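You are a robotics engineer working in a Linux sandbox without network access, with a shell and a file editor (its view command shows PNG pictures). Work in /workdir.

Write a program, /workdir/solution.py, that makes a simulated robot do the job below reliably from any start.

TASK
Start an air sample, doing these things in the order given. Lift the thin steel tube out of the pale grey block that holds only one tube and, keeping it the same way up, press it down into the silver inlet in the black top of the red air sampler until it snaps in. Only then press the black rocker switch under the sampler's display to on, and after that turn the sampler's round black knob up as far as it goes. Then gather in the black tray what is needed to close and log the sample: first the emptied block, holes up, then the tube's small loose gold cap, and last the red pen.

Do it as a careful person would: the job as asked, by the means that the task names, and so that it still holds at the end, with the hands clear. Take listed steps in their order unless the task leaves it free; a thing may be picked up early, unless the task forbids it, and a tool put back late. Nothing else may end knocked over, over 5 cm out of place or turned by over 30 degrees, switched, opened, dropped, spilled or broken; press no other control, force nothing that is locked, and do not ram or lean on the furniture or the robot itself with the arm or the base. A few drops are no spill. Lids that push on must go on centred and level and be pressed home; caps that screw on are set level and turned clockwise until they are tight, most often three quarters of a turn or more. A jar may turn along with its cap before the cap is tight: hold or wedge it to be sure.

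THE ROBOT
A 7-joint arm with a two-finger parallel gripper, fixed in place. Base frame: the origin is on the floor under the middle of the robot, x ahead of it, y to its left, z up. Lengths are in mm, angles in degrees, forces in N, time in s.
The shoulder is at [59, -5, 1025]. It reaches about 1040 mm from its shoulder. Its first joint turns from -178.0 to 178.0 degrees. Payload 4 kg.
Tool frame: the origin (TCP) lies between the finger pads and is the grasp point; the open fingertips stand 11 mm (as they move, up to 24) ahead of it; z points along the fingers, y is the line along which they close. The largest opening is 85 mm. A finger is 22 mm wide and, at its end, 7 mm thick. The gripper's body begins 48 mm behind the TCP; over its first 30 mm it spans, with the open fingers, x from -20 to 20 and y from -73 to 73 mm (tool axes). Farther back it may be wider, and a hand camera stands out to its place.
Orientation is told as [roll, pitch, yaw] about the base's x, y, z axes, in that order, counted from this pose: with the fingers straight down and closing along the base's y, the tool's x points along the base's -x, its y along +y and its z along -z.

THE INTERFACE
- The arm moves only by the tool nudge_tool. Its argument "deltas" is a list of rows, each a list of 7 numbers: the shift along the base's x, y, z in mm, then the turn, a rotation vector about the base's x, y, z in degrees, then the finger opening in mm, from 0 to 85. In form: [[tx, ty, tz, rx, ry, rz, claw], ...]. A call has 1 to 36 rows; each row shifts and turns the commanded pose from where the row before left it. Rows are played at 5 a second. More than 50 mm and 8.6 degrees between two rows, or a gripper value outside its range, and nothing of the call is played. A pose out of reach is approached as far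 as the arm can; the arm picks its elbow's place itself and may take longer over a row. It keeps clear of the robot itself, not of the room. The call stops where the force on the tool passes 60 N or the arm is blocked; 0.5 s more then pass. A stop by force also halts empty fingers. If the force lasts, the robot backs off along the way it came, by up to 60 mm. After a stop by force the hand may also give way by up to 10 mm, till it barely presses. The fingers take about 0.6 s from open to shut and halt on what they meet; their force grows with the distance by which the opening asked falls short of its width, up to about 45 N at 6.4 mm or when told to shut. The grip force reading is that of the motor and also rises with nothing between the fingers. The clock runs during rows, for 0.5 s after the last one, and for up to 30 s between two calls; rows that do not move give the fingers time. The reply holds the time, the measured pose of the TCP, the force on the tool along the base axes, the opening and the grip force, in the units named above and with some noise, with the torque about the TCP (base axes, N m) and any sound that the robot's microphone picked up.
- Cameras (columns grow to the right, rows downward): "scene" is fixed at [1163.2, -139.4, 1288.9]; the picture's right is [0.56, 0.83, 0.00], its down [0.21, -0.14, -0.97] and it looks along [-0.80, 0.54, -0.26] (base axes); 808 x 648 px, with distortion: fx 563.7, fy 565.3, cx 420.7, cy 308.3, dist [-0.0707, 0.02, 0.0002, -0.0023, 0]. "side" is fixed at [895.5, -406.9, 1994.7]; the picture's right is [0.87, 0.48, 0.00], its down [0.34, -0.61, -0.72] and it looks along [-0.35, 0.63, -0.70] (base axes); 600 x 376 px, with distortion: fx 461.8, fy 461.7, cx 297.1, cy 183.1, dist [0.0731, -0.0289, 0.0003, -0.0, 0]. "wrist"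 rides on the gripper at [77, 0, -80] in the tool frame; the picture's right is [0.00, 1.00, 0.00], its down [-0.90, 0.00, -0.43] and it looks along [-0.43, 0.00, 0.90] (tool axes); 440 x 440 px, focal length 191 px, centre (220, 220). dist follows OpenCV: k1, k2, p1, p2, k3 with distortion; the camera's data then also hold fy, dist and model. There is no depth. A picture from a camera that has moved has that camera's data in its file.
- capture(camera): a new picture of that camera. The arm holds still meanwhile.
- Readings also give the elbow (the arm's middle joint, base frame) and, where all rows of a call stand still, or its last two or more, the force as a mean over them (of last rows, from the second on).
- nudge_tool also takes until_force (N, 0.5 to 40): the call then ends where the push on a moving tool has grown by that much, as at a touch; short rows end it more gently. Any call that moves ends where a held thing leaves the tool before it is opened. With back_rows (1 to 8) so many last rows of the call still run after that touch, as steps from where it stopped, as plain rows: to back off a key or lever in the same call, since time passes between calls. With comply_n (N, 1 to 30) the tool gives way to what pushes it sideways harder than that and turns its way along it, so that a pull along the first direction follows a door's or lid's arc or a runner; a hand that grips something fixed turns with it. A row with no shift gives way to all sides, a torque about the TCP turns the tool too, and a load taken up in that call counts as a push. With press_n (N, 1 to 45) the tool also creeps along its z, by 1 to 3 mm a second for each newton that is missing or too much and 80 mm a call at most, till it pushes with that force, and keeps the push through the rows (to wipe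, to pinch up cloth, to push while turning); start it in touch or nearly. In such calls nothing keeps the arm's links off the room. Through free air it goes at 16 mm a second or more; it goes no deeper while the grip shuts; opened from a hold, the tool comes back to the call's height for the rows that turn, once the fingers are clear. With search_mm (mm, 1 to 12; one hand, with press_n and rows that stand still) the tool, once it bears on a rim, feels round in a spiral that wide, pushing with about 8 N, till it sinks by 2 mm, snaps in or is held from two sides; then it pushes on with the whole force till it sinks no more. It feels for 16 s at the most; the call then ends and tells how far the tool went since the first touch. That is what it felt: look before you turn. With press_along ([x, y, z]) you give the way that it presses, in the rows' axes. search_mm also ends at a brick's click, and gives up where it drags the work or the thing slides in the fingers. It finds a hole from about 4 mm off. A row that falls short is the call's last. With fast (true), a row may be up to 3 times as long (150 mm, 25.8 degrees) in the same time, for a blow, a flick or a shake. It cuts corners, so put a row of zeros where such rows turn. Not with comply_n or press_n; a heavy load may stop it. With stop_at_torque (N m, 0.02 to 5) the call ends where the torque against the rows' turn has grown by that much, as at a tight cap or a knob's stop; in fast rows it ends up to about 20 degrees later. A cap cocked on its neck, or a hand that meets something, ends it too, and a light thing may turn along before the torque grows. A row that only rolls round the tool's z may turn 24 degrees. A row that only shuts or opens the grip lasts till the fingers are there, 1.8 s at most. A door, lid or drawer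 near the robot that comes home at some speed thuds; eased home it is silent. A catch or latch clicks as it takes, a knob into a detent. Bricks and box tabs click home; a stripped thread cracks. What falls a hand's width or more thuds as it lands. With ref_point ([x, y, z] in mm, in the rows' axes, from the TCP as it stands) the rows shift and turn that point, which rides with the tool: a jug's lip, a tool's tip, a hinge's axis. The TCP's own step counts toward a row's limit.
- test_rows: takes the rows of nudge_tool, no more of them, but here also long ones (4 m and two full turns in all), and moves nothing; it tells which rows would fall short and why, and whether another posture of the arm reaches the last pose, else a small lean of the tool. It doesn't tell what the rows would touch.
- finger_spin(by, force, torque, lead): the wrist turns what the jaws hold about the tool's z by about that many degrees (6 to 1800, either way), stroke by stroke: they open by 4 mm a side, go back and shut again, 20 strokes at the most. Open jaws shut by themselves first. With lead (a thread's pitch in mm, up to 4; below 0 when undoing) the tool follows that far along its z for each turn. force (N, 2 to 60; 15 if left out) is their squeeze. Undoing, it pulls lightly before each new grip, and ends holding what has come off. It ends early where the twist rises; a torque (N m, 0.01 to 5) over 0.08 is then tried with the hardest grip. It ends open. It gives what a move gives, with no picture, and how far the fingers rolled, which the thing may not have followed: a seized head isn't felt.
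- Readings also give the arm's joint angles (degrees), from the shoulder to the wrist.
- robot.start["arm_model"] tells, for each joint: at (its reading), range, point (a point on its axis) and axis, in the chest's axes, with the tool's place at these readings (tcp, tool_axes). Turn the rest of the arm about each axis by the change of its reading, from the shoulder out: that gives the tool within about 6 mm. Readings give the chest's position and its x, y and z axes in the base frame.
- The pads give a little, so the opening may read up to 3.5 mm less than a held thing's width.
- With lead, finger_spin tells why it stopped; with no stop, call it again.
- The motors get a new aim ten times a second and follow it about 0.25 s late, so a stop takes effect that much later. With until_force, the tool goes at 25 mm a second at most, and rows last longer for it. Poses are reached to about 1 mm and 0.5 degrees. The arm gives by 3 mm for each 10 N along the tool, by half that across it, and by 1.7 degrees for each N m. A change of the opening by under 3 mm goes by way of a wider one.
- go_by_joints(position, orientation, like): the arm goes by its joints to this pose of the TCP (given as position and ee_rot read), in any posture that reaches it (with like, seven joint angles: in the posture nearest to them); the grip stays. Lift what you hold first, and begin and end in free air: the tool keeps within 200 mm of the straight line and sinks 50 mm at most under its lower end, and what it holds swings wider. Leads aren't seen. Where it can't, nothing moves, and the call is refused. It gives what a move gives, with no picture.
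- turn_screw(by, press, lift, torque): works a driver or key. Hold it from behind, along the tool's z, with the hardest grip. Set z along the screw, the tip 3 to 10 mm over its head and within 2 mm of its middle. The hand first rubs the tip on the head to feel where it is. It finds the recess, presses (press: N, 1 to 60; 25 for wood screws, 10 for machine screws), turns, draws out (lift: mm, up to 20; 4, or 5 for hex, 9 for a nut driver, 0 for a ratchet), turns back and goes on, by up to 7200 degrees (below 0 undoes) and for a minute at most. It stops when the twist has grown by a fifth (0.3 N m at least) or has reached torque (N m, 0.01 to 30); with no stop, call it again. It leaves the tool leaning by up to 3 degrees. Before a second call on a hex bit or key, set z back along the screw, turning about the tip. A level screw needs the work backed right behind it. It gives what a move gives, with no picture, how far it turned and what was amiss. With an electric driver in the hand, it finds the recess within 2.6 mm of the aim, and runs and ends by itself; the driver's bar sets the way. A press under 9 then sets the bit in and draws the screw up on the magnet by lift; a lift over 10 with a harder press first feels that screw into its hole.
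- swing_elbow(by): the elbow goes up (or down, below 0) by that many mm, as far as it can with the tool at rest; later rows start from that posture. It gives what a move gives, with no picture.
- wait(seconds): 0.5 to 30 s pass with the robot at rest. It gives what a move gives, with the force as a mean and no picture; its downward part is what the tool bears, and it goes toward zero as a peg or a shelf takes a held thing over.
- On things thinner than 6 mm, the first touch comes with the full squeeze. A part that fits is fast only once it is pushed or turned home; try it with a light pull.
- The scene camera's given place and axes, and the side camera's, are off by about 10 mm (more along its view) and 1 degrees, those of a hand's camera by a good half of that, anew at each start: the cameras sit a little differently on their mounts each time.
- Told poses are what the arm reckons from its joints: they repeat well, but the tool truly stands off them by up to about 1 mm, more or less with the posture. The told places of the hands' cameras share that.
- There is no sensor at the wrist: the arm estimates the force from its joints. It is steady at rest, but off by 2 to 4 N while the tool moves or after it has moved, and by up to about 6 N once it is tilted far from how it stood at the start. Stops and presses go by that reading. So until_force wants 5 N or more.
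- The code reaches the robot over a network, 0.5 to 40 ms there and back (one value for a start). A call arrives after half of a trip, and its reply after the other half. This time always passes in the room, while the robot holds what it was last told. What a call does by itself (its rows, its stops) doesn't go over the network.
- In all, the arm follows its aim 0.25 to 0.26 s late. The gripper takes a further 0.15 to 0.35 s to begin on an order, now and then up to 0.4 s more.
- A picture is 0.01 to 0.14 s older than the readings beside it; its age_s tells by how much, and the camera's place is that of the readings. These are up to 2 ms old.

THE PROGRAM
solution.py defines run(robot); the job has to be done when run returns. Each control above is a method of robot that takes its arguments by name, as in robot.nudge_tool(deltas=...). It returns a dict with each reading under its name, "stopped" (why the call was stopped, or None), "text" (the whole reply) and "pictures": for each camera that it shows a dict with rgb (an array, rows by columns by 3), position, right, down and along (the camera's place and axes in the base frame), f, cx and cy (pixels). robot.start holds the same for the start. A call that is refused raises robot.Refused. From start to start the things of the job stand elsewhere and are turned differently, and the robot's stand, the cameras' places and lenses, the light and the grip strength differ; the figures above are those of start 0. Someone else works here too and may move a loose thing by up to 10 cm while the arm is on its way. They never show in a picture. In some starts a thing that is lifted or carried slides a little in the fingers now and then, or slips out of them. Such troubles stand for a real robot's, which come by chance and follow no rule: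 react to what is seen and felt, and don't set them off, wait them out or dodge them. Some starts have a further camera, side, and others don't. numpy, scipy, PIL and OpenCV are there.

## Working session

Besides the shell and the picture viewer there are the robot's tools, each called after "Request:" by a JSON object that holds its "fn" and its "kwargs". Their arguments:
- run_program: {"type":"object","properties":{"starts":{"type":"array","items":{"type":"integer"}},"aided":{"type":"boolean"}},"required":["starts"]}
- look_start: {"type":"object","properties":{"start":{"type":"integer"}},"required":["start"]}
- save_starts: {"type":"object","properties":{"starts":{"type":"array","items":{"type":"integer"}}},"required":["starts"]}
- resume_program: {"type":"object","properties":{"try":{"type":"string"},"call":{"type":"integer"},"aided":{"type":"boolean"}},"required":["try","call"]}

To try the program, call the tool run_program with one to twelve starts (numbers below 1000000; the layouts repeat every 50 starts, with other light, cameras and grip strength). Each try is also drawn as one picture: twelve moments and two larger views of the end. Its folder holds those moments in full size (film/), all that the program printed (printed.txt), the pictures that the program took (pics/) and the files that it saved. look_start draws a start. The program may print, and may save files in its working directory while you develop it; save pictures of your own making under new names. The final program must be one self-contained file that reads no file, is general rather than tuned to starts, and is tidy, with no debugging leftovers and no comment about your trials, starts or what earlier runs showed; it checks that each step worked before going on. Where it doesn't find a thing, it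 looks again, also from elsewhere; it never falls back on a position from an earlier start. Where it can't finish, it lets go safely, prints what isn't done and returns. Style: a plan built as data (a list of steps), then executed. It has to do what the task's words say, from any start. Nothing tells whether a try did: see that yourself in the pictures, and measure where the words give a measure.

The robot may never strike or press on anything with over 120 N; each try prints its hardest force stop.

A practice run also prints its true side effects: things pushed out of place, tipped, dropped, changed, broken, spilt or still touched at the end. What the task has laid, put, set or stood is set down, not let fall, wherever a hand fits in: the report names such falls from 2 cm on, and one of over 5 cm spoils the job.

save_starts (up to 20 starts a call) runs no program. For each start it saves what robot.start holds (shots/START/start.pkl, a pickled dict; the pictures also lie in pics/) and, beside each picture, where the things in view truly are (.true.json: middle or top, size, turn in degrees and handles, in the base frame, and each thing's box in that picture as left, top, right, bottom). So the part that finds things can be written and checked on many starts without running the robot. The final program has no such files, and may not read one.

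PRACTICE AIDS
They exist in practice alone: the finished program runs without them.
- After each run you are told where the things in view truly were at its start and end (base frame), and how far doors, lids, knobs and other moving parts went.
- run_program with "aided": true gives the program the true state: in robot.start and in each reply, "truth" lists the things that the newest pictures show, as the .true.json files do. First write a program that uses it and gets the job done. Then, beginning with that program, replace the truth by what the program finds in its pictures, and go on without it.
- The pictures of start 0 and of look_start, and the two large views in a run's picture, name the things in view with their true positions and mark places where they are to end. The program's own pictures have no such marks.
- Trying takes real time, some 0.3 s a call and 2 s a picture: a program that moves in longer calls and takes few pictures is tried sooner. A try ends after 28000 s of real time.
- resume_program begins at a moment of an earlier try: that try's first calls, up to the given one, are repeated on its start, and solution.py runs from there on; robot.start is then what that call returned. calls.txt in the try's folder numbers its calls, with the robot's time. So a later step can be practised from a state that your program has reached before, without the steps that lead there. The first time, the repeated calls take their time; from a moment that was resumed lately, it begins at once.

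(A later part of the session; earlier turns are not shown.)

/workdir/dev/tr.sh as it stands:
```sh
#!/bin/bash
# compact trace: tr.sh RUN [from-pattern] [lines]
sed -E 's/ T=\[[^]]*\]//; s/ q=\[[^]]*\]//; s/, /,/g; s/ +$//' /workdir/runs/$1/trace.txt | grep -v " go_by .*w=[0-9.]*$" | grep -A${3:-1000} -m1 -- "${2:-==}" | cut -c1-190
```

Request:
{"fn": "run_program", "kwargs": {"starts": [87,100,101,102,103,104,105,106,107,109,110,111]}}

```text
start 87: the program ran to its end; ended at 1131 s after 878 calls; force stops 0; side effects: sorbent tube/cap on the floor; picture: runs/032_start87/film.png
truly, at the start (base frame, mm): air sampler middle [662.0, 149.0, 1025.0], turned -76.0 degrees; sampler switch middle [561.0, 176.0, 1026.0], turned to -11.0 degrees (shut -11.0, open 11.0); flow knob middle [580.0, 88.0, 1026.0], turned to -0.0 degrees (shut 0.0, open 180.0); tube block middle [428.0, 458.0, 867.0], turned -39.0 degrees; black tray top [486.0, -269.0, 854.0], turned -4.0 degrees; tube cap middle [500.0, 230.0, 858.0], turned -90.0 degrees; pen middle [390.0, -20.0, 857.0], turned -89.0 degrees; black tray middle [486.0, -269.0, 877.0], turned -4.0 degrees; petri dish middle [690.0, -90.0, 859.0], turned -90.0 degrees; safety drawer middle [543.0, -245.0, 719.0], slid to 0.0 (shut 0.0, open 360.0)
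truly, at the end (base frame, mm): air sampler middle [662.0, 149.0, 1025.0], turned -76.0 degrees; sampler switch middle [561.0, 176.0, 1027.0], turned to 11.0 degrees (shut -11.0, open 11.0); flow knob middle [580.0, 88.0, 1026.0], turned to 179.9 degrees (shut 0.0, open 180.0); tube block middle [482.0, -301.0, 871.0], turned -5.0 degrees; black tray top [486.0, -269.0, 854.0], turned -4.0 degrees; pen middle [390.0, -20.0, 857.0], turned -89.0 degrees
truly, parts that move: sampler switch turns from -11 (shut) to 11 (open) degrees: -11 at the start, -11 to 11 on the way, 11 at the end; flow knob turns from 0 (shut) to 180 (open) degrees: -0 at the start, -0 to 180 on the way, 179.9 at the end; safety drawer slides from 0 (shut) to 360 (open) mm: 0 at the start, 0 to 0 on the way, 0 at the end; record drawer slides from 0 (shut) to 360 (open) mm: 0 at the start, 0 to 0 on the way, 0 at the end; sample drawer slides from 0 (shut) to 360 (open) mm: 0 at the start, 0 to 0 on the way, 0 at the end; lab balance tare button slides from 0 (shut) to 2 (open) mm: -0 at the start, -0 to -0 on the way, -0 at the end; cloth drawer slides from 0 (shut) to 360 (open) mm: 0 at the start, 0 to 0 on the way, 0 at the end; lab balance side door slides from 0 (shut) to 108 (open) mm: 0 at the start, 0 to 0 on the way, 0 at the end
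put the cap in the tray: stopped in row 11: the held thing left the tool; the commanded pose is now the measured one
put the cap in the tray: not found: cap
put the cap in the tray: not found: cap
put the cap in the tray: no way to the cap is open to the arm
put the cap in the tray: not found: cap
put the cap in the tray: not found: cap
put the cap in the tray: not found: cap
put the cap in the tray: not found: cap
put the cap in the tray: not found: cap
put the cap in the tray: not found: cap
put the cap in the tray: no way to the cap is open to the arm
put the cap in the tray: not found: cap
Not done: put the cap in the tray; put the pen in the tray; take the hand clear; make sure that the tube is still seated

start 100: the program ran to its end; ended at 273 s after 153 calls; force stops 0; side effects: none; picture: runs/032_start100/film.png
truly, at the start (base frame, mm): air sampler middle [541.0, 667.0, 1025.0], turned -21.0 degrees; sampler switch middle [461.0, 600.0, 1026.0], turned to -11.0 degrees (shut -11.0, open 11.0); flow knob middle [544.0, 565.0, 1026.0], turned to -0.0 degrees (shut 0.0, open 180.0); tube block middle [307.0, 624.0, 867.0], turned -103.0 degrees; black tray top [587.0, 211.0, 854.0], turned -56.0 degrees; tube cap middle [297.0, 481.0, 858.0], turned -45.0 degrees; pen middle [364.0, 320.0, 857.0], turned 51.0 degrees; black tray middle [587.0, 211.0, 877.0], turned -56.0 degrees
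truly, at the end (base frame, mm): air sampler middle [541.0, 667.0, 1025.0], turned -21.0 degrees; sampler switch middle [461.0, 600.0, 1027.0], turned to 11.0 degrees (shut -11.0, open 11.0); flow knob middle [544.0, 564.0, 1026.0], turned to 180.0 degrees (shut 0.0, open 180.0); tube block middle [561.0, 193.0, 871.0], turned -56.0 degrees; black tray top [587.0, 211.0, 854.0], turned -56.0 degrees; tube cap middle [536.0, 285.0, 862.0], turned -33.0 degrees; pen middle [620.0, 232.0, 861.0], turned 125.0 degrees
truly, parts that move: sampler switch turns from -11 (shut) to 11 (open) degrees: -11 at the start, -11 to 11 on the way, 11 at the end; flow knob turns from 0 (shut) to 180 (open) degrees: -0 at the start, -0 to 180 on the way, 180 at the end; lab balance tare button slides from 0 (shut) to 2 (open) mm: -0 at the start, -0 to -0 on the way, -0 at the end; lab balance side door slides from 0 (shut) to 108 (open) mm: 0 at the start, 0 to 0 on the way, 0 at the end
The job is done.

start 101: the program ran to its end; ended at 495 s after 260 calls; force stops 0; side effects: none; picture: runs/032_start101/film.png
truly, at the start (base frame, mm): air sampler middle [523.0, 645.0, 1025.0], turned -161.0 degrees; sampler switch middle [541.0, 748.0, 1026.0], turned to -11.0 degrees (shut -11.0, open 11.0); flow knob middle [455.0, 721.0, 1026.0], turned to -0.0 degrees (shut 0.0, open 180.0); tube block middle [175.0, 687.0, 867.0], turned 21.0 degrees; black tray top [544.0, 247.0, 854.0], turned -45.0 degrees; tube cap middle [297.0, 481.0, 858.0], turned -45.0 degrees; pen middle [416.0, 482.0, 857.0], turned 121.0 degrees; black tray middle [544.0, 247.0, 877.0], turned -45.0 degrees
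truly, at the end (base frame, mm): air sampler middle [526.0, 642.0, 1025.0], turned -160.0 degrees; sampler switch middle [542.0, 745.0, 1027.0], turned to 11.0 degrees (shut -11.0, open 11.0); flow knob middle [457.0, 717.0, 1026.0], turned to 180.0 degrees (shut 0.0, open 180.0); tube block middle [503.0, 286.0, 871.0], turned 45.0 degrees; black tray top [546.0, 246.0, 854.0], turned -45.0 degrees; tube cap middle [610.0, 182.0, 862.0], turned -33.0 degrees; pen middle [556.0, 235.0, 861.0], turned 46.0 degrees
truly, parts that move: sampler switch turns from -11 (shut) to 11 (open) degrees: -11 at the start, -11 to 11 on the way, 11 at the end; flow knob turns from 0 (shut) to 180 (open) degrees: -0 at the start, -0 to 180 on the way, 180 at the end; record drawer slides from 0 (shut) to 360 (open) mm: 0 at the start, 0 to 0 on the way, 0 at the end; sample drawer slides from 0 (shut) to 360 (open) mm: 0 at the start, 0 to 0 on the way, 0 at the end; safety drawer slides from 0 (shut) to 360 (open) mm: 0 at the start, 0 to 0 on the way, 0 at the end; lab balance tare button slides from 0 (shut) to 2 (open) mm: -0 at the start, -0 to -0 on the way, -0 at the end
The job is done.

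start 102: the program ran to its end; ended at 325 s after 210 calls; force stops 0; side effects: none; picture: runs/032_start102/film.png
truly, at the start (base frame, mm): air sampler middle [475.0, 678.0, 1025.0], turned 20.0 degrees; sampler switch middle [460.0, 575.0, 1026.0], turned to -11.0 degrees (shut -11.0, open 11.0); flow knob middle [545.0, 604.0, 1026.0], turned to -0.0 degrees (shut 0.0, open 180.0); tube block middle [55.0, 700.0, 867.0], turned -146.0 degrees; black tray top [558.0, 83.0, 854.0], turned 138.0 degrees; tube cap middle [226.0, 481.0, 858.0], turned -45.0 degrees; pen middle [344.0, 441.0, 857.0], turned -39.0 degrees; black tray middle [558.0, 83.0, 877.0], turned 138.0 degrees
truly, at the end (base frame, mm): air sampler middle [475.0, 678.0, 1025.0], turned 20.0 degrees; sampler switch middle [460.0, 575.0, 1027.0], turned to 11.0 degrees (shut -11.0, open 11.0); flow knob middle [545.0, 604.0, 1026.0], turned to 180.0 degrees (shut 0.0, open 180.0); tube block middle [449.0, 199.0, 867.0], turned -134.0 degrees; black tray top [558.0, 83.0, 854.0], turned 138.0 degrees; tube cap middle [226.0, 481.0, 858.0], turned -45.0 degrees; pen middle [344.0, 441.0, 857.0], turned -39.0 degrees; black tray middle [558.0, 83.0, 877.0], turned 138.0 degrees; petri dish middle [587.0, 389.0, 859.0], turned -45.0 degrees; safety drawer middle [592.0, 175.0, 719.0], slid to 0.0 (shut 0.0, open 360.0); record drawer middle [281.0, 486.0, 719.0], slid to 0.0 (shut 0.0, open 360.0)
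truly, parts that move: sampler switch turns from -11 (shut) to 11 (open) degrees: -11 at the start, -11 to 11 on the way, 11 at the end; flow knob turns from 0 (shut) to 180 (open) degrees: -0 at the start, -0 to 180 on the way, 180 at the end; sample drawer slides from 0 (shut) to 360 (open) mm: 0 at the start, 0 to 0 on the way, 0 at the end; record drawer slides from 0 (shut) to 360 (open) mm: 0 at the start, 0 to 0 on the way, 0 at the end; lab balance tare button slides from 0 (shut) to 2 (open) mm: -0 at the start, -0 to -0 on the way, -0 at the end; lab balance side door slides from 0 (shut) to 108 (open) mm: 0 at the start, 0 to 0 on the way, 0 at the end; safety drawer slides from 0 (shut) to 360 (open) mm: 0 at the start, 0 to 0 on the way, 0 at the end
put the block in the tray: stopped in row 26: the held thing left the tool; the commanded pose is now the measured one
put the block in the tray: no way to the block is open to the arm
put the block in the tray: no way to the block is open to the arm
put the block in the tray: no way to the block is open to the arm
put the block in the tray: no way to the block is open to the arm
put the block in the tray: no way to the block is open to the arm
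put the block in the tray: no way to the block is open to the arm
put the block in the tray: no way to the block is open to the arm
put the block in the tray: no way to the block is open to the arm
put the block in the tray: no way to the block is open to the arm
put the block in the tray: no way to the block is open to the arm
put the block in the tray: no way to the block is open to the arm
Not done: put the block in the tray; put the cap in the tray; put the pen in the tray; take the hand clear; make sure that the tube is still seated

start 103: the program ran to its end; ended at 575 s after 296 calls; force stops 0; side effects: none; picture: runs/032_start103/film.png
truly, at the start (base frame, mm): air sampler middle [407.0, 582.0, 1025.0], turned 155.0 degrees; sampler switch middle [491.0, 644.0, 1026.0], turned to -11.0 degrees (shut -11.0, open 11.0); flow knob middle [411.0, 684.0, 1026.0], turned to -0.0 degrees (shut 0.0, open 180.0); tube block middle [28.0, 695.0, 867.0], turned 118.0 degrees; black tray top [460.0, 226.0, 854.0], turned 140.0 degrees; tube cap middle [226.0, 481.0, 858.0], turned -45.0 degrees; pen middle [300.0, 450.0, 857.0], turned -42.0 degrees; black tray middle [460.0, 226.0, 877.0], turned 140.0 degrees
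truly, at the end (base frame, mm): air sampler middle [399.0, 588.0, 1025.0], turned 156.0 degrees; sampler switch middle [482.0, 652.0, 1027.0], turned to 11.0 degrees (shut -11.0, open 11.0); flow knob middle [400.0, 690.0, 1026.0], turned to 179.9 degrees (shut 0.0, open 180.0); tube block middle [418.0, 259.0, 871.0], turned 50.0 degrees; black tray top [464.0, 222.0, 854.0], turned 140.0 degrees; tube cap middle [532.0, 163.0, 862.0], turned -68.0 degrees; pen middle [471.0, 216.0, 861.0], turned -129.0 degrees
truly, parts that move: sampler switch turns from -11 (shut) to 11 (open) degrees: -11 at the start, -11 to 11 on the way, 11 at the end; flow knob turns from 0 (shut) to 180 (open) degrees: -0 at the start, -0 to 180 on the way, 179.9 at the end; lab balance tare button slides from 0 (shut) to 2 (open) mm: -0 at the start, -0 to -0 on the way, -0 at the end
put the pen in the tray: the pen is not where it was
The job is done.

start 104: the program ran to its end; ended at 520 s after 268 calls; force stops 0; side effects: none; picture: runs/032_start104/film.png
truly, at the start (base frame, mm): air sampler middle [457.0, 482.0, 1025.0], turned 157.0 degrees; sampler switch middle [539.0, 545.0, 1026.0], turned to -11.0 degrees (shut -11.0, open 11.0); flow knob middle [458.0, 584.0, 1026.0], turned to -0.0 degrees (shut 0.0, open 180.0); tube block middle [218.0, 598.0, 867.0], turned -60.0 degrees; black tray top [569.0, 127.0, 854.0], turned -140.0 degrees; tube cap middle [262.0, 445.0, 858.0], turned -45.0 degrees; pen middle [284.0, 351.0, 857.0], turned 65.0 degrees; black tray middle [569.0, 127.0, 877.0], turned -140.0 degrees
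truly, at the end (base frame, mm): air sampler middle [458.0, 483.0, 1025.0], turned 157.0 degrees; sampler switch middle [540.0, 547.0, 1027.0], turned to 11.0 degrees (shut -11.0, open 11.0); flow knob middle [458.0, 585.0, 1026.0], turned to 179.9 degrees (shut 0.0, open 180.0); tube block middle [521.0, 90.0, 871.0], turned -50.0 degrees; black tray top [569.0, 127.0, 854.0], turned -140.0 degrees; tube cap middle [636.0, 183.0, 862.0], turned -25.0 degrees; pen middle [578.0, 134.0, 861.0], turned -51.0 degrees
truly, parts that move: sampler switch turns from -11 (shut) to 11 (open) degrees: -11 at the start, -11 to 11 on the way, 11 at the end; flow knob turns from 0 (shut) to 180 (open) degrees: -0 at the start, -0 to 180 on the way, 179.9 at the end; lab balance side door slides from 0 (shut) to 108 (open) mm: 0 at the start, 0 to 0 on the way, 0 at the end
put the cap in the tray: the way is no longer open
The job is done.

start 105: the program ran to its end; ended at 518 s after 265 calls; force stops 0; side effects: none; picture: runs/032_start105/film.png
truly, at the start (base frame, mm): air sampler middle [423.0, 631.0, 1025.0], turned -169.0 degrees; sampler switch middle [454.0, 730.0, 1026.0], turned to -11.0 degrees (shut -11.0, open 11.0); flow knob middle [366.0, 716.0, 1026.0], turned to -0.0 degrees (shut 0.0, open 180.0); tube block middle [8.0, 583.0, 867.0], turned -146.0 degrees; black tray top [455.0, 124.0, 854.0], turned -55.0 degrees; tube cap middle [191.0, 445.0, 858.0], turned -45.0 degrees; pen middle [257.0, 288.0, 857.0], turned -69.0 degrees; black tray middle [455.0, 124.0, 877.0], turned -55.0 degrees; petri dish middle [552.0, 354.0, 859.0], turned -45.0 degrees; beaker of silica gel middle [863.0, 99.0, 899.0], turned -45.0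 degrees; lab balance tare button middle [807.0, 270.0, 913.0], slid to -0.0 (shut 0.0, open 2.0)
truly, at the end (base frame, mm): air sampler middle [418.0, 628.0, 1025.0], turned -166.0 degrees; sampler switch middle [444.0, 729.0, 1027.0], turned to 11.0 degrees (shut -11.0, open 11.0); flow knob middle [356.0, 710.0, 1026.0], turned to 180.0 degrees (shut 0.0, open 180.0); tube block middle [421.0, 169.0, 871.0], turned -145.0 degrees; black tray top [457.0, 121.0, 854.0], turned -55.0 degrees; tube cap middle [508.0, 47.0, 862.0], turned -44.0 degrees; pen middle [461.0, 112.0, 861.0], turned -145.0 degrees; black tray middle [457.0, 121.0, 877.0], turned -55.0 degrees
truly, parts that move: sampler switch turns from -11 (shut) to 11 (open) degrees: -11 at the start, -11 to 11 on the way, 11 at the end; flow knob turns from 0 (shut) to 180 (open) degrees: -0 at the start, -0 to 180 on the way, 180 at the end; lab balance tare button slides from 0 (shut) to 2 (open) mm: -0 at the start, -0 to -0 on the way, -0 at the end; lab balance side door slides from 0 (shut) to 108 (open) mm: 0 at the start, 0 to 0 on the way, 0 at the end
The job is done.

start 106: the program ran to its end; ended at 308 s after 171 calls; force stops 0; side effects: none; picture: runs/032_start106/film.png
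truly, at the start (base frame, mm): air sampler middle [473.0, 591.0, 1025.0], turned 49.0 degrees; sampler switch middle [510.0, 494.0, 1026.0], turned to -11.0 degrees (shut -11.0, open 11.0); flow knob middle [571.0, 560.0, 1026.0], turned to -0.0 degrees (shut 0.0, open 180.0); tube block middle [149.0, 646.0, 867.0], turned 99.0 degrees; black tray top [499.0, 156.0, 854.0], turned 45.0 degrees; tube cap middle [226.0, 481.0, 858.0], turned -45.0 degrees; pen middle [342.0, 443.0, 857.0], turned -38.0 degrees; black tray middle [499.0, 156.0, 877.0], turned 45.0 degrees
truly, at the end (base frame, mm): air sampler middle [474.0, 591.0, 1025.0], turned 49.0 degrees; sampler switch middle [510.0, 494.0, 1027.0], turned to 11.0 degrees (shut -11.0, open 11.0); flow knob middle [571.0, 560.0, 1026.0], turned to 180.0 degrees (shut 0.0, open 180.0); tube block middle [477.0, 180.0, 871.0], turned 44.0 degrees; black tray top [499.0, 156.0, 854.0], turned 44.0 degrees; tube cap middle [560.0, 219.0, 862.0], turned -77.0 degrees; pen middle [525.0, 132.0, 861.0], turned -135.0 degrees
truly, parts that move: sampler switch turns from -11 (shut) to 11 (open) degrees: -11 at the start, -11 to 11 on the way, 11 at the end; flow knob turns from 0 (shut) to 180 (open) degrees: -0 at the start, -0 to 180 on the way, 180 at the end; lab balance side door slides from 0 (shut) to 108 (open) mm: 0 at the start, 0 to 0 on the way, 0 at the end; lab balance tare button slides from 0 (shut) to 2 (open) mm: -0 at the start, -0 to -0 on the way, -0 at the end
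The job is done.

start 107: the program ran to its end; ended at 285 s after 154 calls; force stops 0; side effects: none; picture: runs/032_start107/film.png
truly, at the start (base frame, mm): air sampler middle [512.0, 617.0, 1025.0], turned -81.0 degrees; sampler switch middle [414.0, 652.0, 1026.0], turned to -11.0 degrees (shut -11.0, open 11.0); flow knob middle [426.0, 563.0, 1026.0], turned to -0.0 degrees (shut 0.0, open 180.0); tube block middle [232.0, 602.0, 867.0], turned -58.0 degrees; black tray top [607.0, 79.0, 854.0], turned 146.0 degrees; tube cap middle [262.0, 445.0, 858.0], turned -45.0 degrees; pen middle [350.0, 412.0, 857.0], turned -177.0 degrees; black tray middle [607.0, 79.0, 877.0], turned 146.0 degrees
truly, at the end (base frame, mm): air sampler middle [512.0, 617.0, 1025.0], turned -81.0 degrees; sampler switch middle [414.0, 652.0, 1027.0], turned to 11.0 degrees (shut -11.0, open 11.0); flow knob middle [426.0, 562.0, 1026.0], turned to 180.0 degrees (shut 0.0, open 180.0); tube block middle [563.0, 110.0, 871.0], turned -124.0 degrees; black tray top [611.0, 77.0, 854.0], turned 146.0 degrees; tube cap middle [686.0, 27.0, 862.0], turned -43.0 degrees; pen middle [618.0, 75.0, 861.0], turned -124.0 degrees
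truly, parts that move: sampler switch turns from -11 (shut) to 11 (open) degrees: -11 at the start, -11 to 11 on the way, 11 at the end; flow knob turns from 0 (shut) to 180 (open) degrees: -0 at the start, -0 to 180 on the way, 180 at the end; record drawer slides from 0 (shut) to 360 (open) mm: 0 at the start, 0 to 0 on the way, 0 at the end; lab balance tare button slides from 0 (shut) to 2 (open) mm: -0 at the start, -0 to -0 on the way, -0 at the end; safety drawer slides from 0 (shut) to 360 (open) mm: 0 at the start, 0 to 0 on the way, 0 at the end; cloth drawer slides from 0 (shut) to 360 (open) mm: 0 at the start, 0 to 0 on the way, 0 at the end; lab balance side door slides from 0 (shut) to 108 (open) mm: 0 at the start, 0 to 0 on the way, 0 at the end
The job is done.

start 109: the program ran to its end; ended at 311 s after 169 calls; force stops 0; side effects: none; picture: runs/032_start109/film.png
truly, at the start (base frame, mm): air sampler middle [355.0, 573.0, 1025.0], turned -81.0 degrees; sampler switch middle [257.0, 609.0, 1026.0], turned to -11.0 degrees (shut -11.0, open 11.0); flow knob middle [268.0, 519.0, 1026.0], turned to -0.0 degrees (shut 0.0, open 180.0); tube block middle [99.0, 682.0, 867.0], turned -76.0 degrees; black tray top [455.0, 173.0, 854.0], turned -26.0 degrees; tube cap middle [191.0, 445.0, 858.0], turned -45.0 degrees; pen middle [200.0, 342.0, 857.0], turned -110.0 degrees; black tray middle [455.0, 173.0, 877.0], turned -26.0 degrees
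truly, at the end (base frame, mm): air sampler middle [355.0, 573.0, 1025.0], turned -81.0 degrees; sampler switch middle [257.0, 608.0, 1027.0], turned to 11.0 degrees (shut -11.0, open 11.0); flow knob middle [268.0, 519.0, 1026.0], turned to 179.9 degrees (shut 0.0, open 180.0); tube block middle [404.0, 200.0, 871.0], turned -116.0 degrees; black tray top [455.0, 173.0, 854.0], turned -26.0 degrees; tube cap middle [536.0, 138.0, 862.0], turned -98.0 degrees; pen middle [470.0, 168.0, 861.0], turned -116.0 degrees
truly, parts that move: sampler switch turns from -11 (shut) to 11 (open) degrees: -11 at the start, -11 to 11 on the way, 11 at the end; flow knob turns from 0 (shut) to 180 (open) degrees: -0 at the start, -0 to 180 on the way, 179.9 at the end; lab balance tare button slides from 0 (shut) to 2 (open) mm: -0 at the start, -0 to -0 on the way, -0 at the end; lab balance side door slides from 0 (shut) to 108 (open) mm: 0 at the start, 0 to 0 on the way, 0 at the end
put the pen in the tray: the pen is not where it was
The job is done.

start 110: the program ran to its end; ended at 604 s after 315 calls; force stops 0; side effects: none; picture: runs/032_start110/film.png
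truly, at the start (base frame, mm): air sampler middle [336.0, 626.0, 1025.0], turned 110.0 degrees; sampler switch middle [438.0, 610.0, 1026.0], turned to -11.0 degrees (shut -11.0, open 11.0); flow knob middle [411.0, 696.0, 1026.0], turned to -0.0 degrees (shut 0.0, open 180.0); tube block middle [69.0, 769.0, 867.0], turned 15.0 degrees; black tray top [475.0, 202.0, 854.0], turned -144.0 degrees; tube cap middle [226.0, 481.0, 858.0], turned -45.0 degrees; pen middle [410.0, 376.0, 857.0], turned -162.0 degrees; black tray middle [475.0, 202.0, 877.0], turned -144.0 degrees
truly, at the end (base frame, mm): air sampler middle [341.0, 624.0, 1025.0], turned 109.0 degrees; sampler switch middle [444.0, 607.0, 1027.0], turned to 11.0 degrees (shut -11.0, open 11.0); flow knob middle [417.0, 693.0, 1026.0], turned to 179.9 degrees (shut 0.0, open 180.0); tube block middle [456.0, 233.0, 871.0], turned 35.0 degrees; black tray top [478.0, 204.0, 854.0], turned -144.0 degrees; tube cap middle [551.0, 255.0, 862.0], turned -39.0 degrees; pen middle [497.0, 173.0, 861.0], turned -145.0 degrees
truly, parts that move: sampler switch turns from -11 (shut) to 11 (open) degrees: -11 at the start, -11 to 11 on the way, 11 at the end; flow knob turns from 0 (shut) to 180 (open) degrees: -0 at the start, -0 to 180 on the way, 179.9 at the end; lab balance tare button slides from 0 (shut) to 2 (open) mm: -0 at the start, -0 to -0 on the way, -0 at the end; lab balance side door slides from 0 (shut) to 108 (open) mm: 0 at the start, 0 to 0 on the way, 0 at the end
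The job is done.

start 111: the program ran to its end; ended at 395 s after 217 calls; force stops 0; side effects: sorbent tube tipped; picture: runs/032_start111/film.png
truly, at the start (base frame, mm): air sampler middle [463.0, 768.0, 1025.0], turned -18.0 degrees; sampler switch middle [387.0, 697.0, 1026.0], turned to -11.0 degrees (shut -11.0, open 11.0); flow knob middle [472.0, 666.0, 1026.0], turned to -0.0 degrees (shut 0.0, open 180.0); tube block middle [169.0, 672.0, 867.0], turned -105.0 degrees; black tray top [477.0, 243.0, 854.0], turned -56.0 degrees; tube cap middle [262.0, 516.0, 858.0], turned -45.0 degrees; pen middle [339.0, 373.0, 857.0], turned -132.0 degrees; black tray middle [477.0, 243.0, 877.0], turned -56.0 degrees
truly, at the end (base frame, mm): air sampler middle [463.0, 768.0, 1025.0], turned -18.0 degrees; sampler switch middle [387.0, 697.0, 1027.0], turned to 11.0 degrees (shut -11.0, open 11.0); flow knob middle [472.0, 666.0, 1026.0], turned to 180.0 degrees (shut 0.0, open 180.0); tube block middle [445.0, 289.0, 871.0], turned -146.0 degrees; black tray top [478.0, 242.0, 854.0], turned -56.0 degrees; tube cap middle [527.0, 166.0, 862.0], turned -25.0 degrees; pen middle [486.0, 230.0, 861.0], turned -146.0 degrees
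truly, parts that move: sampler switch turns from -11 (shut) to 11 (open) degrees: -11 at the start, -11 to 11 on the way, 11 at the end; flow knob turns from 0 (shut) to 180 (open) degrees: -0 at the start, -0 to 180 on the way, 180 at the end; record drawer slides from 0 (shut) to 360 (open) mm: 0 at the start, 0 to 0 on the way, 0 at the end; sample drawer slides from 0 (shut) to 360 (open) mm: 0 at the start, 0 to 0 on the way, 0 at the end; safety drawer slides from 0 (shut) to 360 (open) mm: 0 at the start, 0 to 0 on the way, 0 at the end; lab balance tare button slides from 0 (shut) to 2 (open) mm: -0 at the start, -0 to -0 on the way, -0 at the end
press the tube into the inlet: stopped in row 14: the held thing left the tool; the commanded pose is now the measured one
press the tube into the inlet: the arm fell short of its goal
make sure that the tube is still seated: the tube has come out of the inlet
make sure that the tube is still seated: the tube has come out of the inlet
make sure that the tube is still seated: the tube has come out of the inlet
make sure that the tube is still seated: the tube has come out of the inlet
make sure that the tube is still seated: the tube has come out of the inlet
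make sure that the tube is still seated: the tube has come out of the inlet
make sure that the tube is still seated: the tube has come out of the inlet
make sure that the tube is still seated: the tube has come out of the inlet
make sure that the tube is still seated: the tube has come out of the inlet
make sure that the tube is still seated: the tube has come out of the inlet
make sure that the tube is still seated: the tube has come out of the inlet
make sure that the tube is still seated: the tube has come out of the inlet
Not done: make sure that the tube is still seated
```

```bash
cd /workdir; dev/tr.sh 032_start111 "held thing left" 75 | cut -c1-150; grep -n "heard" runs/032_start111/trace.txt | sed -E 's/ T=\[[^]]*\]//' | cut -c1-200
```

```text
60 nudge 19 t=101.1 p=[295.2,724.8,1259.3] F=[-7.3,-2.7,-4.2] w=0.0 ['heard: thud'] stopped in row 14: the held thing left the tool; the commanded pos
>>> press the tube into the inlet: stopped in row 14: the held thing left the tool; the commanded pose is now the measured one
61 nudge 2 t=102.0 p=[295.5,724.1,1259.2] F=[-5.1,-2.0,-1.3] w=0.0
62 nudge 2 t=103.3 p=[295.5,724.1,1259.2] F=[-5.3,-2.0,-1.3] w=13.9
64 nudge 9 t=105.7 p=[204.7,546.1,1040.7] F=[-2.2,-0.3,0.9] w=13.9
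66 picture 9
69 go_by_joints REFUSED it found no way there; nothing moved
77 go_by_joints REFUSED it found no way there; nothing moved
86 picture 10
88 nudge 7 t=144.7 p=[311.8,593.2,1041.2] F=[-3.5,0.5,-2.7] w=13.9
90 picture 11
95 picture 12
97 nudge 10 t=155.2 p=[453.7,663.9,1262.7] F=[-4.9,0.0,-2.8] w=13.9
99 picture 13
104 picture 14
112 nudge 2 t=181.5 p=[227.3,621.8,948.1] F=[-5.5,-3.0,-4.0] w=40.0
-- tube_way (70,0,0,0.75,0)
114 picture 15
115 nudge 22 t=187.5 p=[254.1,720.9,917.1] F=[-5.6,-2.8,-1.4] w=40.0
116 nudge 2 t=189.0 p=[253.9,720.7,917.1] F=[-5.5,-2.4,-1.8] w=5.9
117 nudge 2 t=189.9 p=[253.6,720.4,932.6] F=[-6.4,-1.0,-3.2] w=5.9
118 nudge 20 t=194.4 p=[456.7,748.2,1299.1] F=[-8.1,-2.8,-2.5] w=5.9
119 nudge 2 t=195.3 p=[456.8,747.4,1294.8] F=[-7.1,-2.7,-2.3] w=5.9
120 nudge 30 t=202.0 p=[455.8,747.5,1263.3] F=[-5.1,-2.2,-2.0] w=5.9  stopped in row 30: the force on the tool changed by as much as was asked; the co
121 nudge 2 t=202.9 p=[454.8,746.1,1275.8] F=[-5.4,-1.9,-2.6] w=5.9
122 nudge 18 t=206.8 p=[454.6,745.2,1263.2] F=[-5.5,-0.6,-0.3] w=5.9  stopped in row 17: the force on the tool changed by as much as was asked; the co
123 nudge 2 t=207.9 p=[457.6,752.1,1276.7] F=[-7.0,-2.0,-5.7] w=5.9
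124 nudge 18 t=212.0 p=[456.8,751.2,1263.9] F=[-4.6,-1.2,4.9] w=5.9 ['heard: snap']
>>> press the tube into the inlet: the arm fell short of its goal
125 nudge 2 t=214.2 p=[456.8,751.3,1263.9] F=[-5.7,-2.4,-4.5] w=20.1
127 picture 16
   sampler=[458.5,753.3,852.9,341.9] tray=[477.1,242.4,852.0,123.5] cap=[262.4,516.3,852.0,25.7] pen=[355.2,388.3,852.0,227.2] block=[169.8,673.0,852.
== press the switch to on
128 go_by 0 t=219.9 p=[149.9,781.2,1341.8] F=[-4.8,-1.5,-3.2] w=20.1 ['heard: pop']
133 nudge 2 t=231.9 p=[342.0,558.8,1071.3] F=[-6.3,-1.6,-1.2] w=0.0
-- rocker_way (-90,30,80)
135 picture 17
136 nudge 22 t=237.9 p=[373.2,653.7,1036.1] F=[-5.1,-1.6,-3.5] w=0.0
137 nudge 10 t=241.2 p=[378.5,667.6,1036.1] F=[-6.1,-2.4,-2.4] w=0.0
138 nudge 2 t=242.1 p=[378.6,667.7,1036.3] F=[-7.6,-4.3,-2.3] w=0.0
139 nudge 1 t=242.8 p=[380.7,669.5,1036.5] F=[-7.9,-4.3,-2.2] w=0.0 ['heard: click']
140 nudge 11 t=245.5 p=[344.5,558.0,1070.3] F=[-5.2,-1.6,-2.9] w=0.0
   sampler=[457.3,752.9,853.2,342.0] tray=[477.1,242.4,852.0,123.5] cap=[262.4,516.3,852.0,25.7] pen=[355.2,388.3,852.0,227.2] block=[169.8,673.0,852.
== turn the knob up
144 nudge 2 t=260.8 p=[429.7,538.2,1027.2] F=[-7.6,-1.8,-5.1] w=47.7
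-- knob_way (-180,0,95,80)
146 picture 18
147 nudge 24 t=267.2 p=[466.1,648.5,1027.0] F=[-7.0,-1.6,-3.2] w=47.7
149 picture 19
150 nudge 2 t=269.6 p=[466.2,648.1,1026.9] F=[-6.3,-1.7,-3.7] w=34.1
151 nudge 20 t=274.8 p=[465.7,648.3,1026.3] F=[-7.4,-1.2,-6.2] w=34.1
152 nudge 2 t=276.9 p=[465.6,648.3,1027.2] F=[-7.5,-1.3,-3.3] w=48.7
153 nudge 20 t=281.4 p=[466.1,648.1,1026.9] F=[-7.8,-2.2,-5.4] w=48.7
155 picture 20
156 nudge 2 t=283.8 p=[466.1,648.2,1026.9] F=[-7.1,-2.3,-4.8] w=34.1
157 nudge 20 t=289.1 p=[465.9,648.7,1028.1] F=[-8.3,-0.8,-1.9] w=34.1
158 nudge 2 t=291.2 p=[466.0,648.6,1027.4] F=[-7.9,-1.7,-5.4] w=47.7
159 nudge 20 t=295.7 p=[465.9,648.0,1026.7] F=[-7.4,-2.4,-3.3] w=47.7
161 picture 21
162 nudge 11 t=299.4 p=[430.1,538.3,1027.2] F=[-9.2,0.1,-4.1] w=47.7
   sampler=[457.3,753.4,853.4,342.1] tray=[477.1,242.4,852.0,123.5] cap=[262.4,516.3,852.0,25.7] pen=[355.2,388.3,852.0,227.2] block=[169.8,673.0,852.
== turn the sampler back as it stood
   sampler=[457.3,753.4,853.4,342.1] tray=[477.1,242.4,852.0,123.5] cap=[262.4,516.3,852.0,25.7] pen=[355.2,388.3,852.0,227.2] block=[169.8,673.0,852.
== put the block in the tray
169 nudge 2 t=313.2 p=[160.0,636.6,984.3] F=[-2.7,-1.6,-1.0] w=61.7
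-- gather_way ('block',Grip(side=180,tilt=18,lean=0,skew=0,spot=0,opening=62),(58,0,90),0,0)
171 picture 22
172 nudge 21 t=319.1 p=[168.0,667.7,883.2] F=[-1.3,-1.1,0.2] w=61.7
174 picture 23
175 nudge 2 t=321.8 p=[167.8,667.8,883.7] F=[-1.3,-0.5,-1.1] w=41.9
176 nudge 8 t=323.9 p=[168.5,667.9,955.3] F=[-3.6,0.5,-2.5] w=41.9
177 nudge 16 t=327.7 p=[440.6,287.7,956.6] F=[-3.0,-1.4,-1.2] w=41.9
178 nudge 10 t=330.2 p=[440.3,287.9,911.4] F=[0.2,-1.7,-0.1] w=41.9
179 nudge 18 t=332.9 p=[440.1,287.8,891.3] F=[-1.8,-1.0,0.9] w=41.9  stopped in row 11: the force on the tool changed by as much as was asked; the com
180 nudge 2 t=334.7 p=[440.1,287.8,891.3] F=[-2.0,-0.8,0.3] w=56.7
181 nudge 8 t=336.8 p=[412.2,268.7,993.3] F=[-1.3,-0.1,-1.6] w=56.7
53:60 nudge 19 t=101.1 p=[295.2, 724.8, 1259.3] F=[-7.3, -2.7, -4.2] w=0.0 q=[96, 24, 32, 77, -14, 12, 1] ['heard: thud'] stopped in row 14: the held thing left the tool; the commanded pose is now the
109:124 nudge 18 t=212.0 p=[456.8, 751.2, 1263.9] F=[-4.6, -1.2, 4.9] w=5.9 q=[60, 36, -6, 54, 8, 20, -6] ['heard: snap'] 
115:128 go_by 0 t=219.9 p=[149.9, 781.2, 1341.8] F=[-4.8, -1.5, -3.2] w=20.1 q=[72, 30, -21, 46, 12, 40, -11] ['heard: pop'] 
126:139 nudge 1 t=242.8 p=[380.7, 669.5, 1036.5] F=[-7.9, -4.3, -2.2] w=0.0 q=[42, 36, -29, 94, -34, -7, -129] ['heard: click'] 
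```

```bash
cd /workdir; dev/tr.sh 032_start102 "== put the block" 16 | cut -c1-170; tail -2 runs/032_start102/trace.txt | cut -c1-250; dev/tr.sh 032_start87 "== put the cap" 12 | cut -c1-170
```

```text
== put the block in the tray
109 nudge 2 t=203.2 p=[23.3,680.5,984.5] F=[-0.1,-0.2,-0.6] w=62.4
-- gather_way ('block',Grip(side=180,tilt=18,lean=0,skew=0,spot=0,opening=62),(58,0,90),0,0)
111 picture 15
112 nudge 21 t=209.2 p=[51.1,696.8,883.3] F=[-0.6,0.9,-0.6] w=62.4
114 picture 16
115 nudge 2 t=212.1 p=[50.9,697.0,884.1] F=[-0.5,0.5,-1.0] w=42.0
116 nudge 8 t=214.2 p=[50.9,697.1,956.0] F=[0.5,0.1,-1.9] w=42.0
117 nudge 26 t=220.4 p=[510.7,115.3,958.5] F=[-1.0,-0.3,-1.2] w=0.0  stopped in row 26: the held thing left the tool; the commanded pose is now the measured one
>>> put the block in the tray: stopped in row 26: the held thing left the tool; the commanded pose is now the measured one
118 nudge 2 t=221.3 p=[510.6,115.4,958.4] F=[-1.1,-0.7,-1.2] w=0.0
119 nudge 2 t=222.6 p=[510.6,115.4,958.4] F=[-0.8,-0.9,-1.1] w=14.0
121 nudge 5 t=224.2 p=[408.1,31.8,1041.1] F=[-0.5,0.8,-1.4] w=14.0
123 picture 17
128 picture 18
>>> put the block in the tray: no way to the block is open to the arm
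130 nudge 9 t=239.7 p=[368.5,95.6,1040.2] F=[1.0,0.4,-0.8] w=14.0
   sampler=[480.2, 662.7, 852.7, 20.3] tray=[557.2, 82.6, 852.0, 138.1] cap=[226.7, 481.4, 852.0, 1.2] pen=[329.9, 456.4, 852.0, 319.0] block=[449.9, 199.6, 852.0, 225.6]
>>> Not done: put the block in the tray; put the cap in the tray; put the pen in the tray; take the hand clear; make sure that the tube is still seated
== put the cap in the tray
109 nudge 15 t=199.1 p=[481.5,194.9,981.4] F=[-0.6,-0.4,-0.7] w=56.8
110 nudge 2 t=200.4 p=[481.2,195.2,981.3] F=[-1.2,-0.2,-0.8] w=35.6
-- gather_way ('cap',Grip(side=60,tilt=18,lean=0,skew=0,spot=0,opening=36),(90,0,0),120,0)
112 picture 18
113 nudge 22 t=206.4 p=[498.4,223.7,881.9] F=[0.4,1.1,-0.3] w=35.6
114 nudge 2 t=208.1 p=[498.8,224.0,882.4] F=[1.3,1.7,0.0] w=13.2
115 nudge 8 t=210.2 p=[499.0,223.9,954.1] F=[-0.7,1.1,-0.1] w=13.2
116 nudge 17 t=212.9 p=[437.5,-54.2,954.5] F=[-0.5,-1.0,0.3] w=0.0 ['heard: thud'] stopped in row 11: the held thing left the tool; the commanded pose is now the measured
>>> put the cap in the tray: stopped in row 11: the held thing left the tool; the commanded pose is now the measured one
117 nudge 2 t=213.8 p=[437.5,-51.5,954.9] F=[-0.3,0.6,0.4] w=0.0
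118 nudge 2 t=215.1 p=[437.5,-51.4,954.9] F=[-0.3,0.5,0.4] w=14.0
122 picture 19
```

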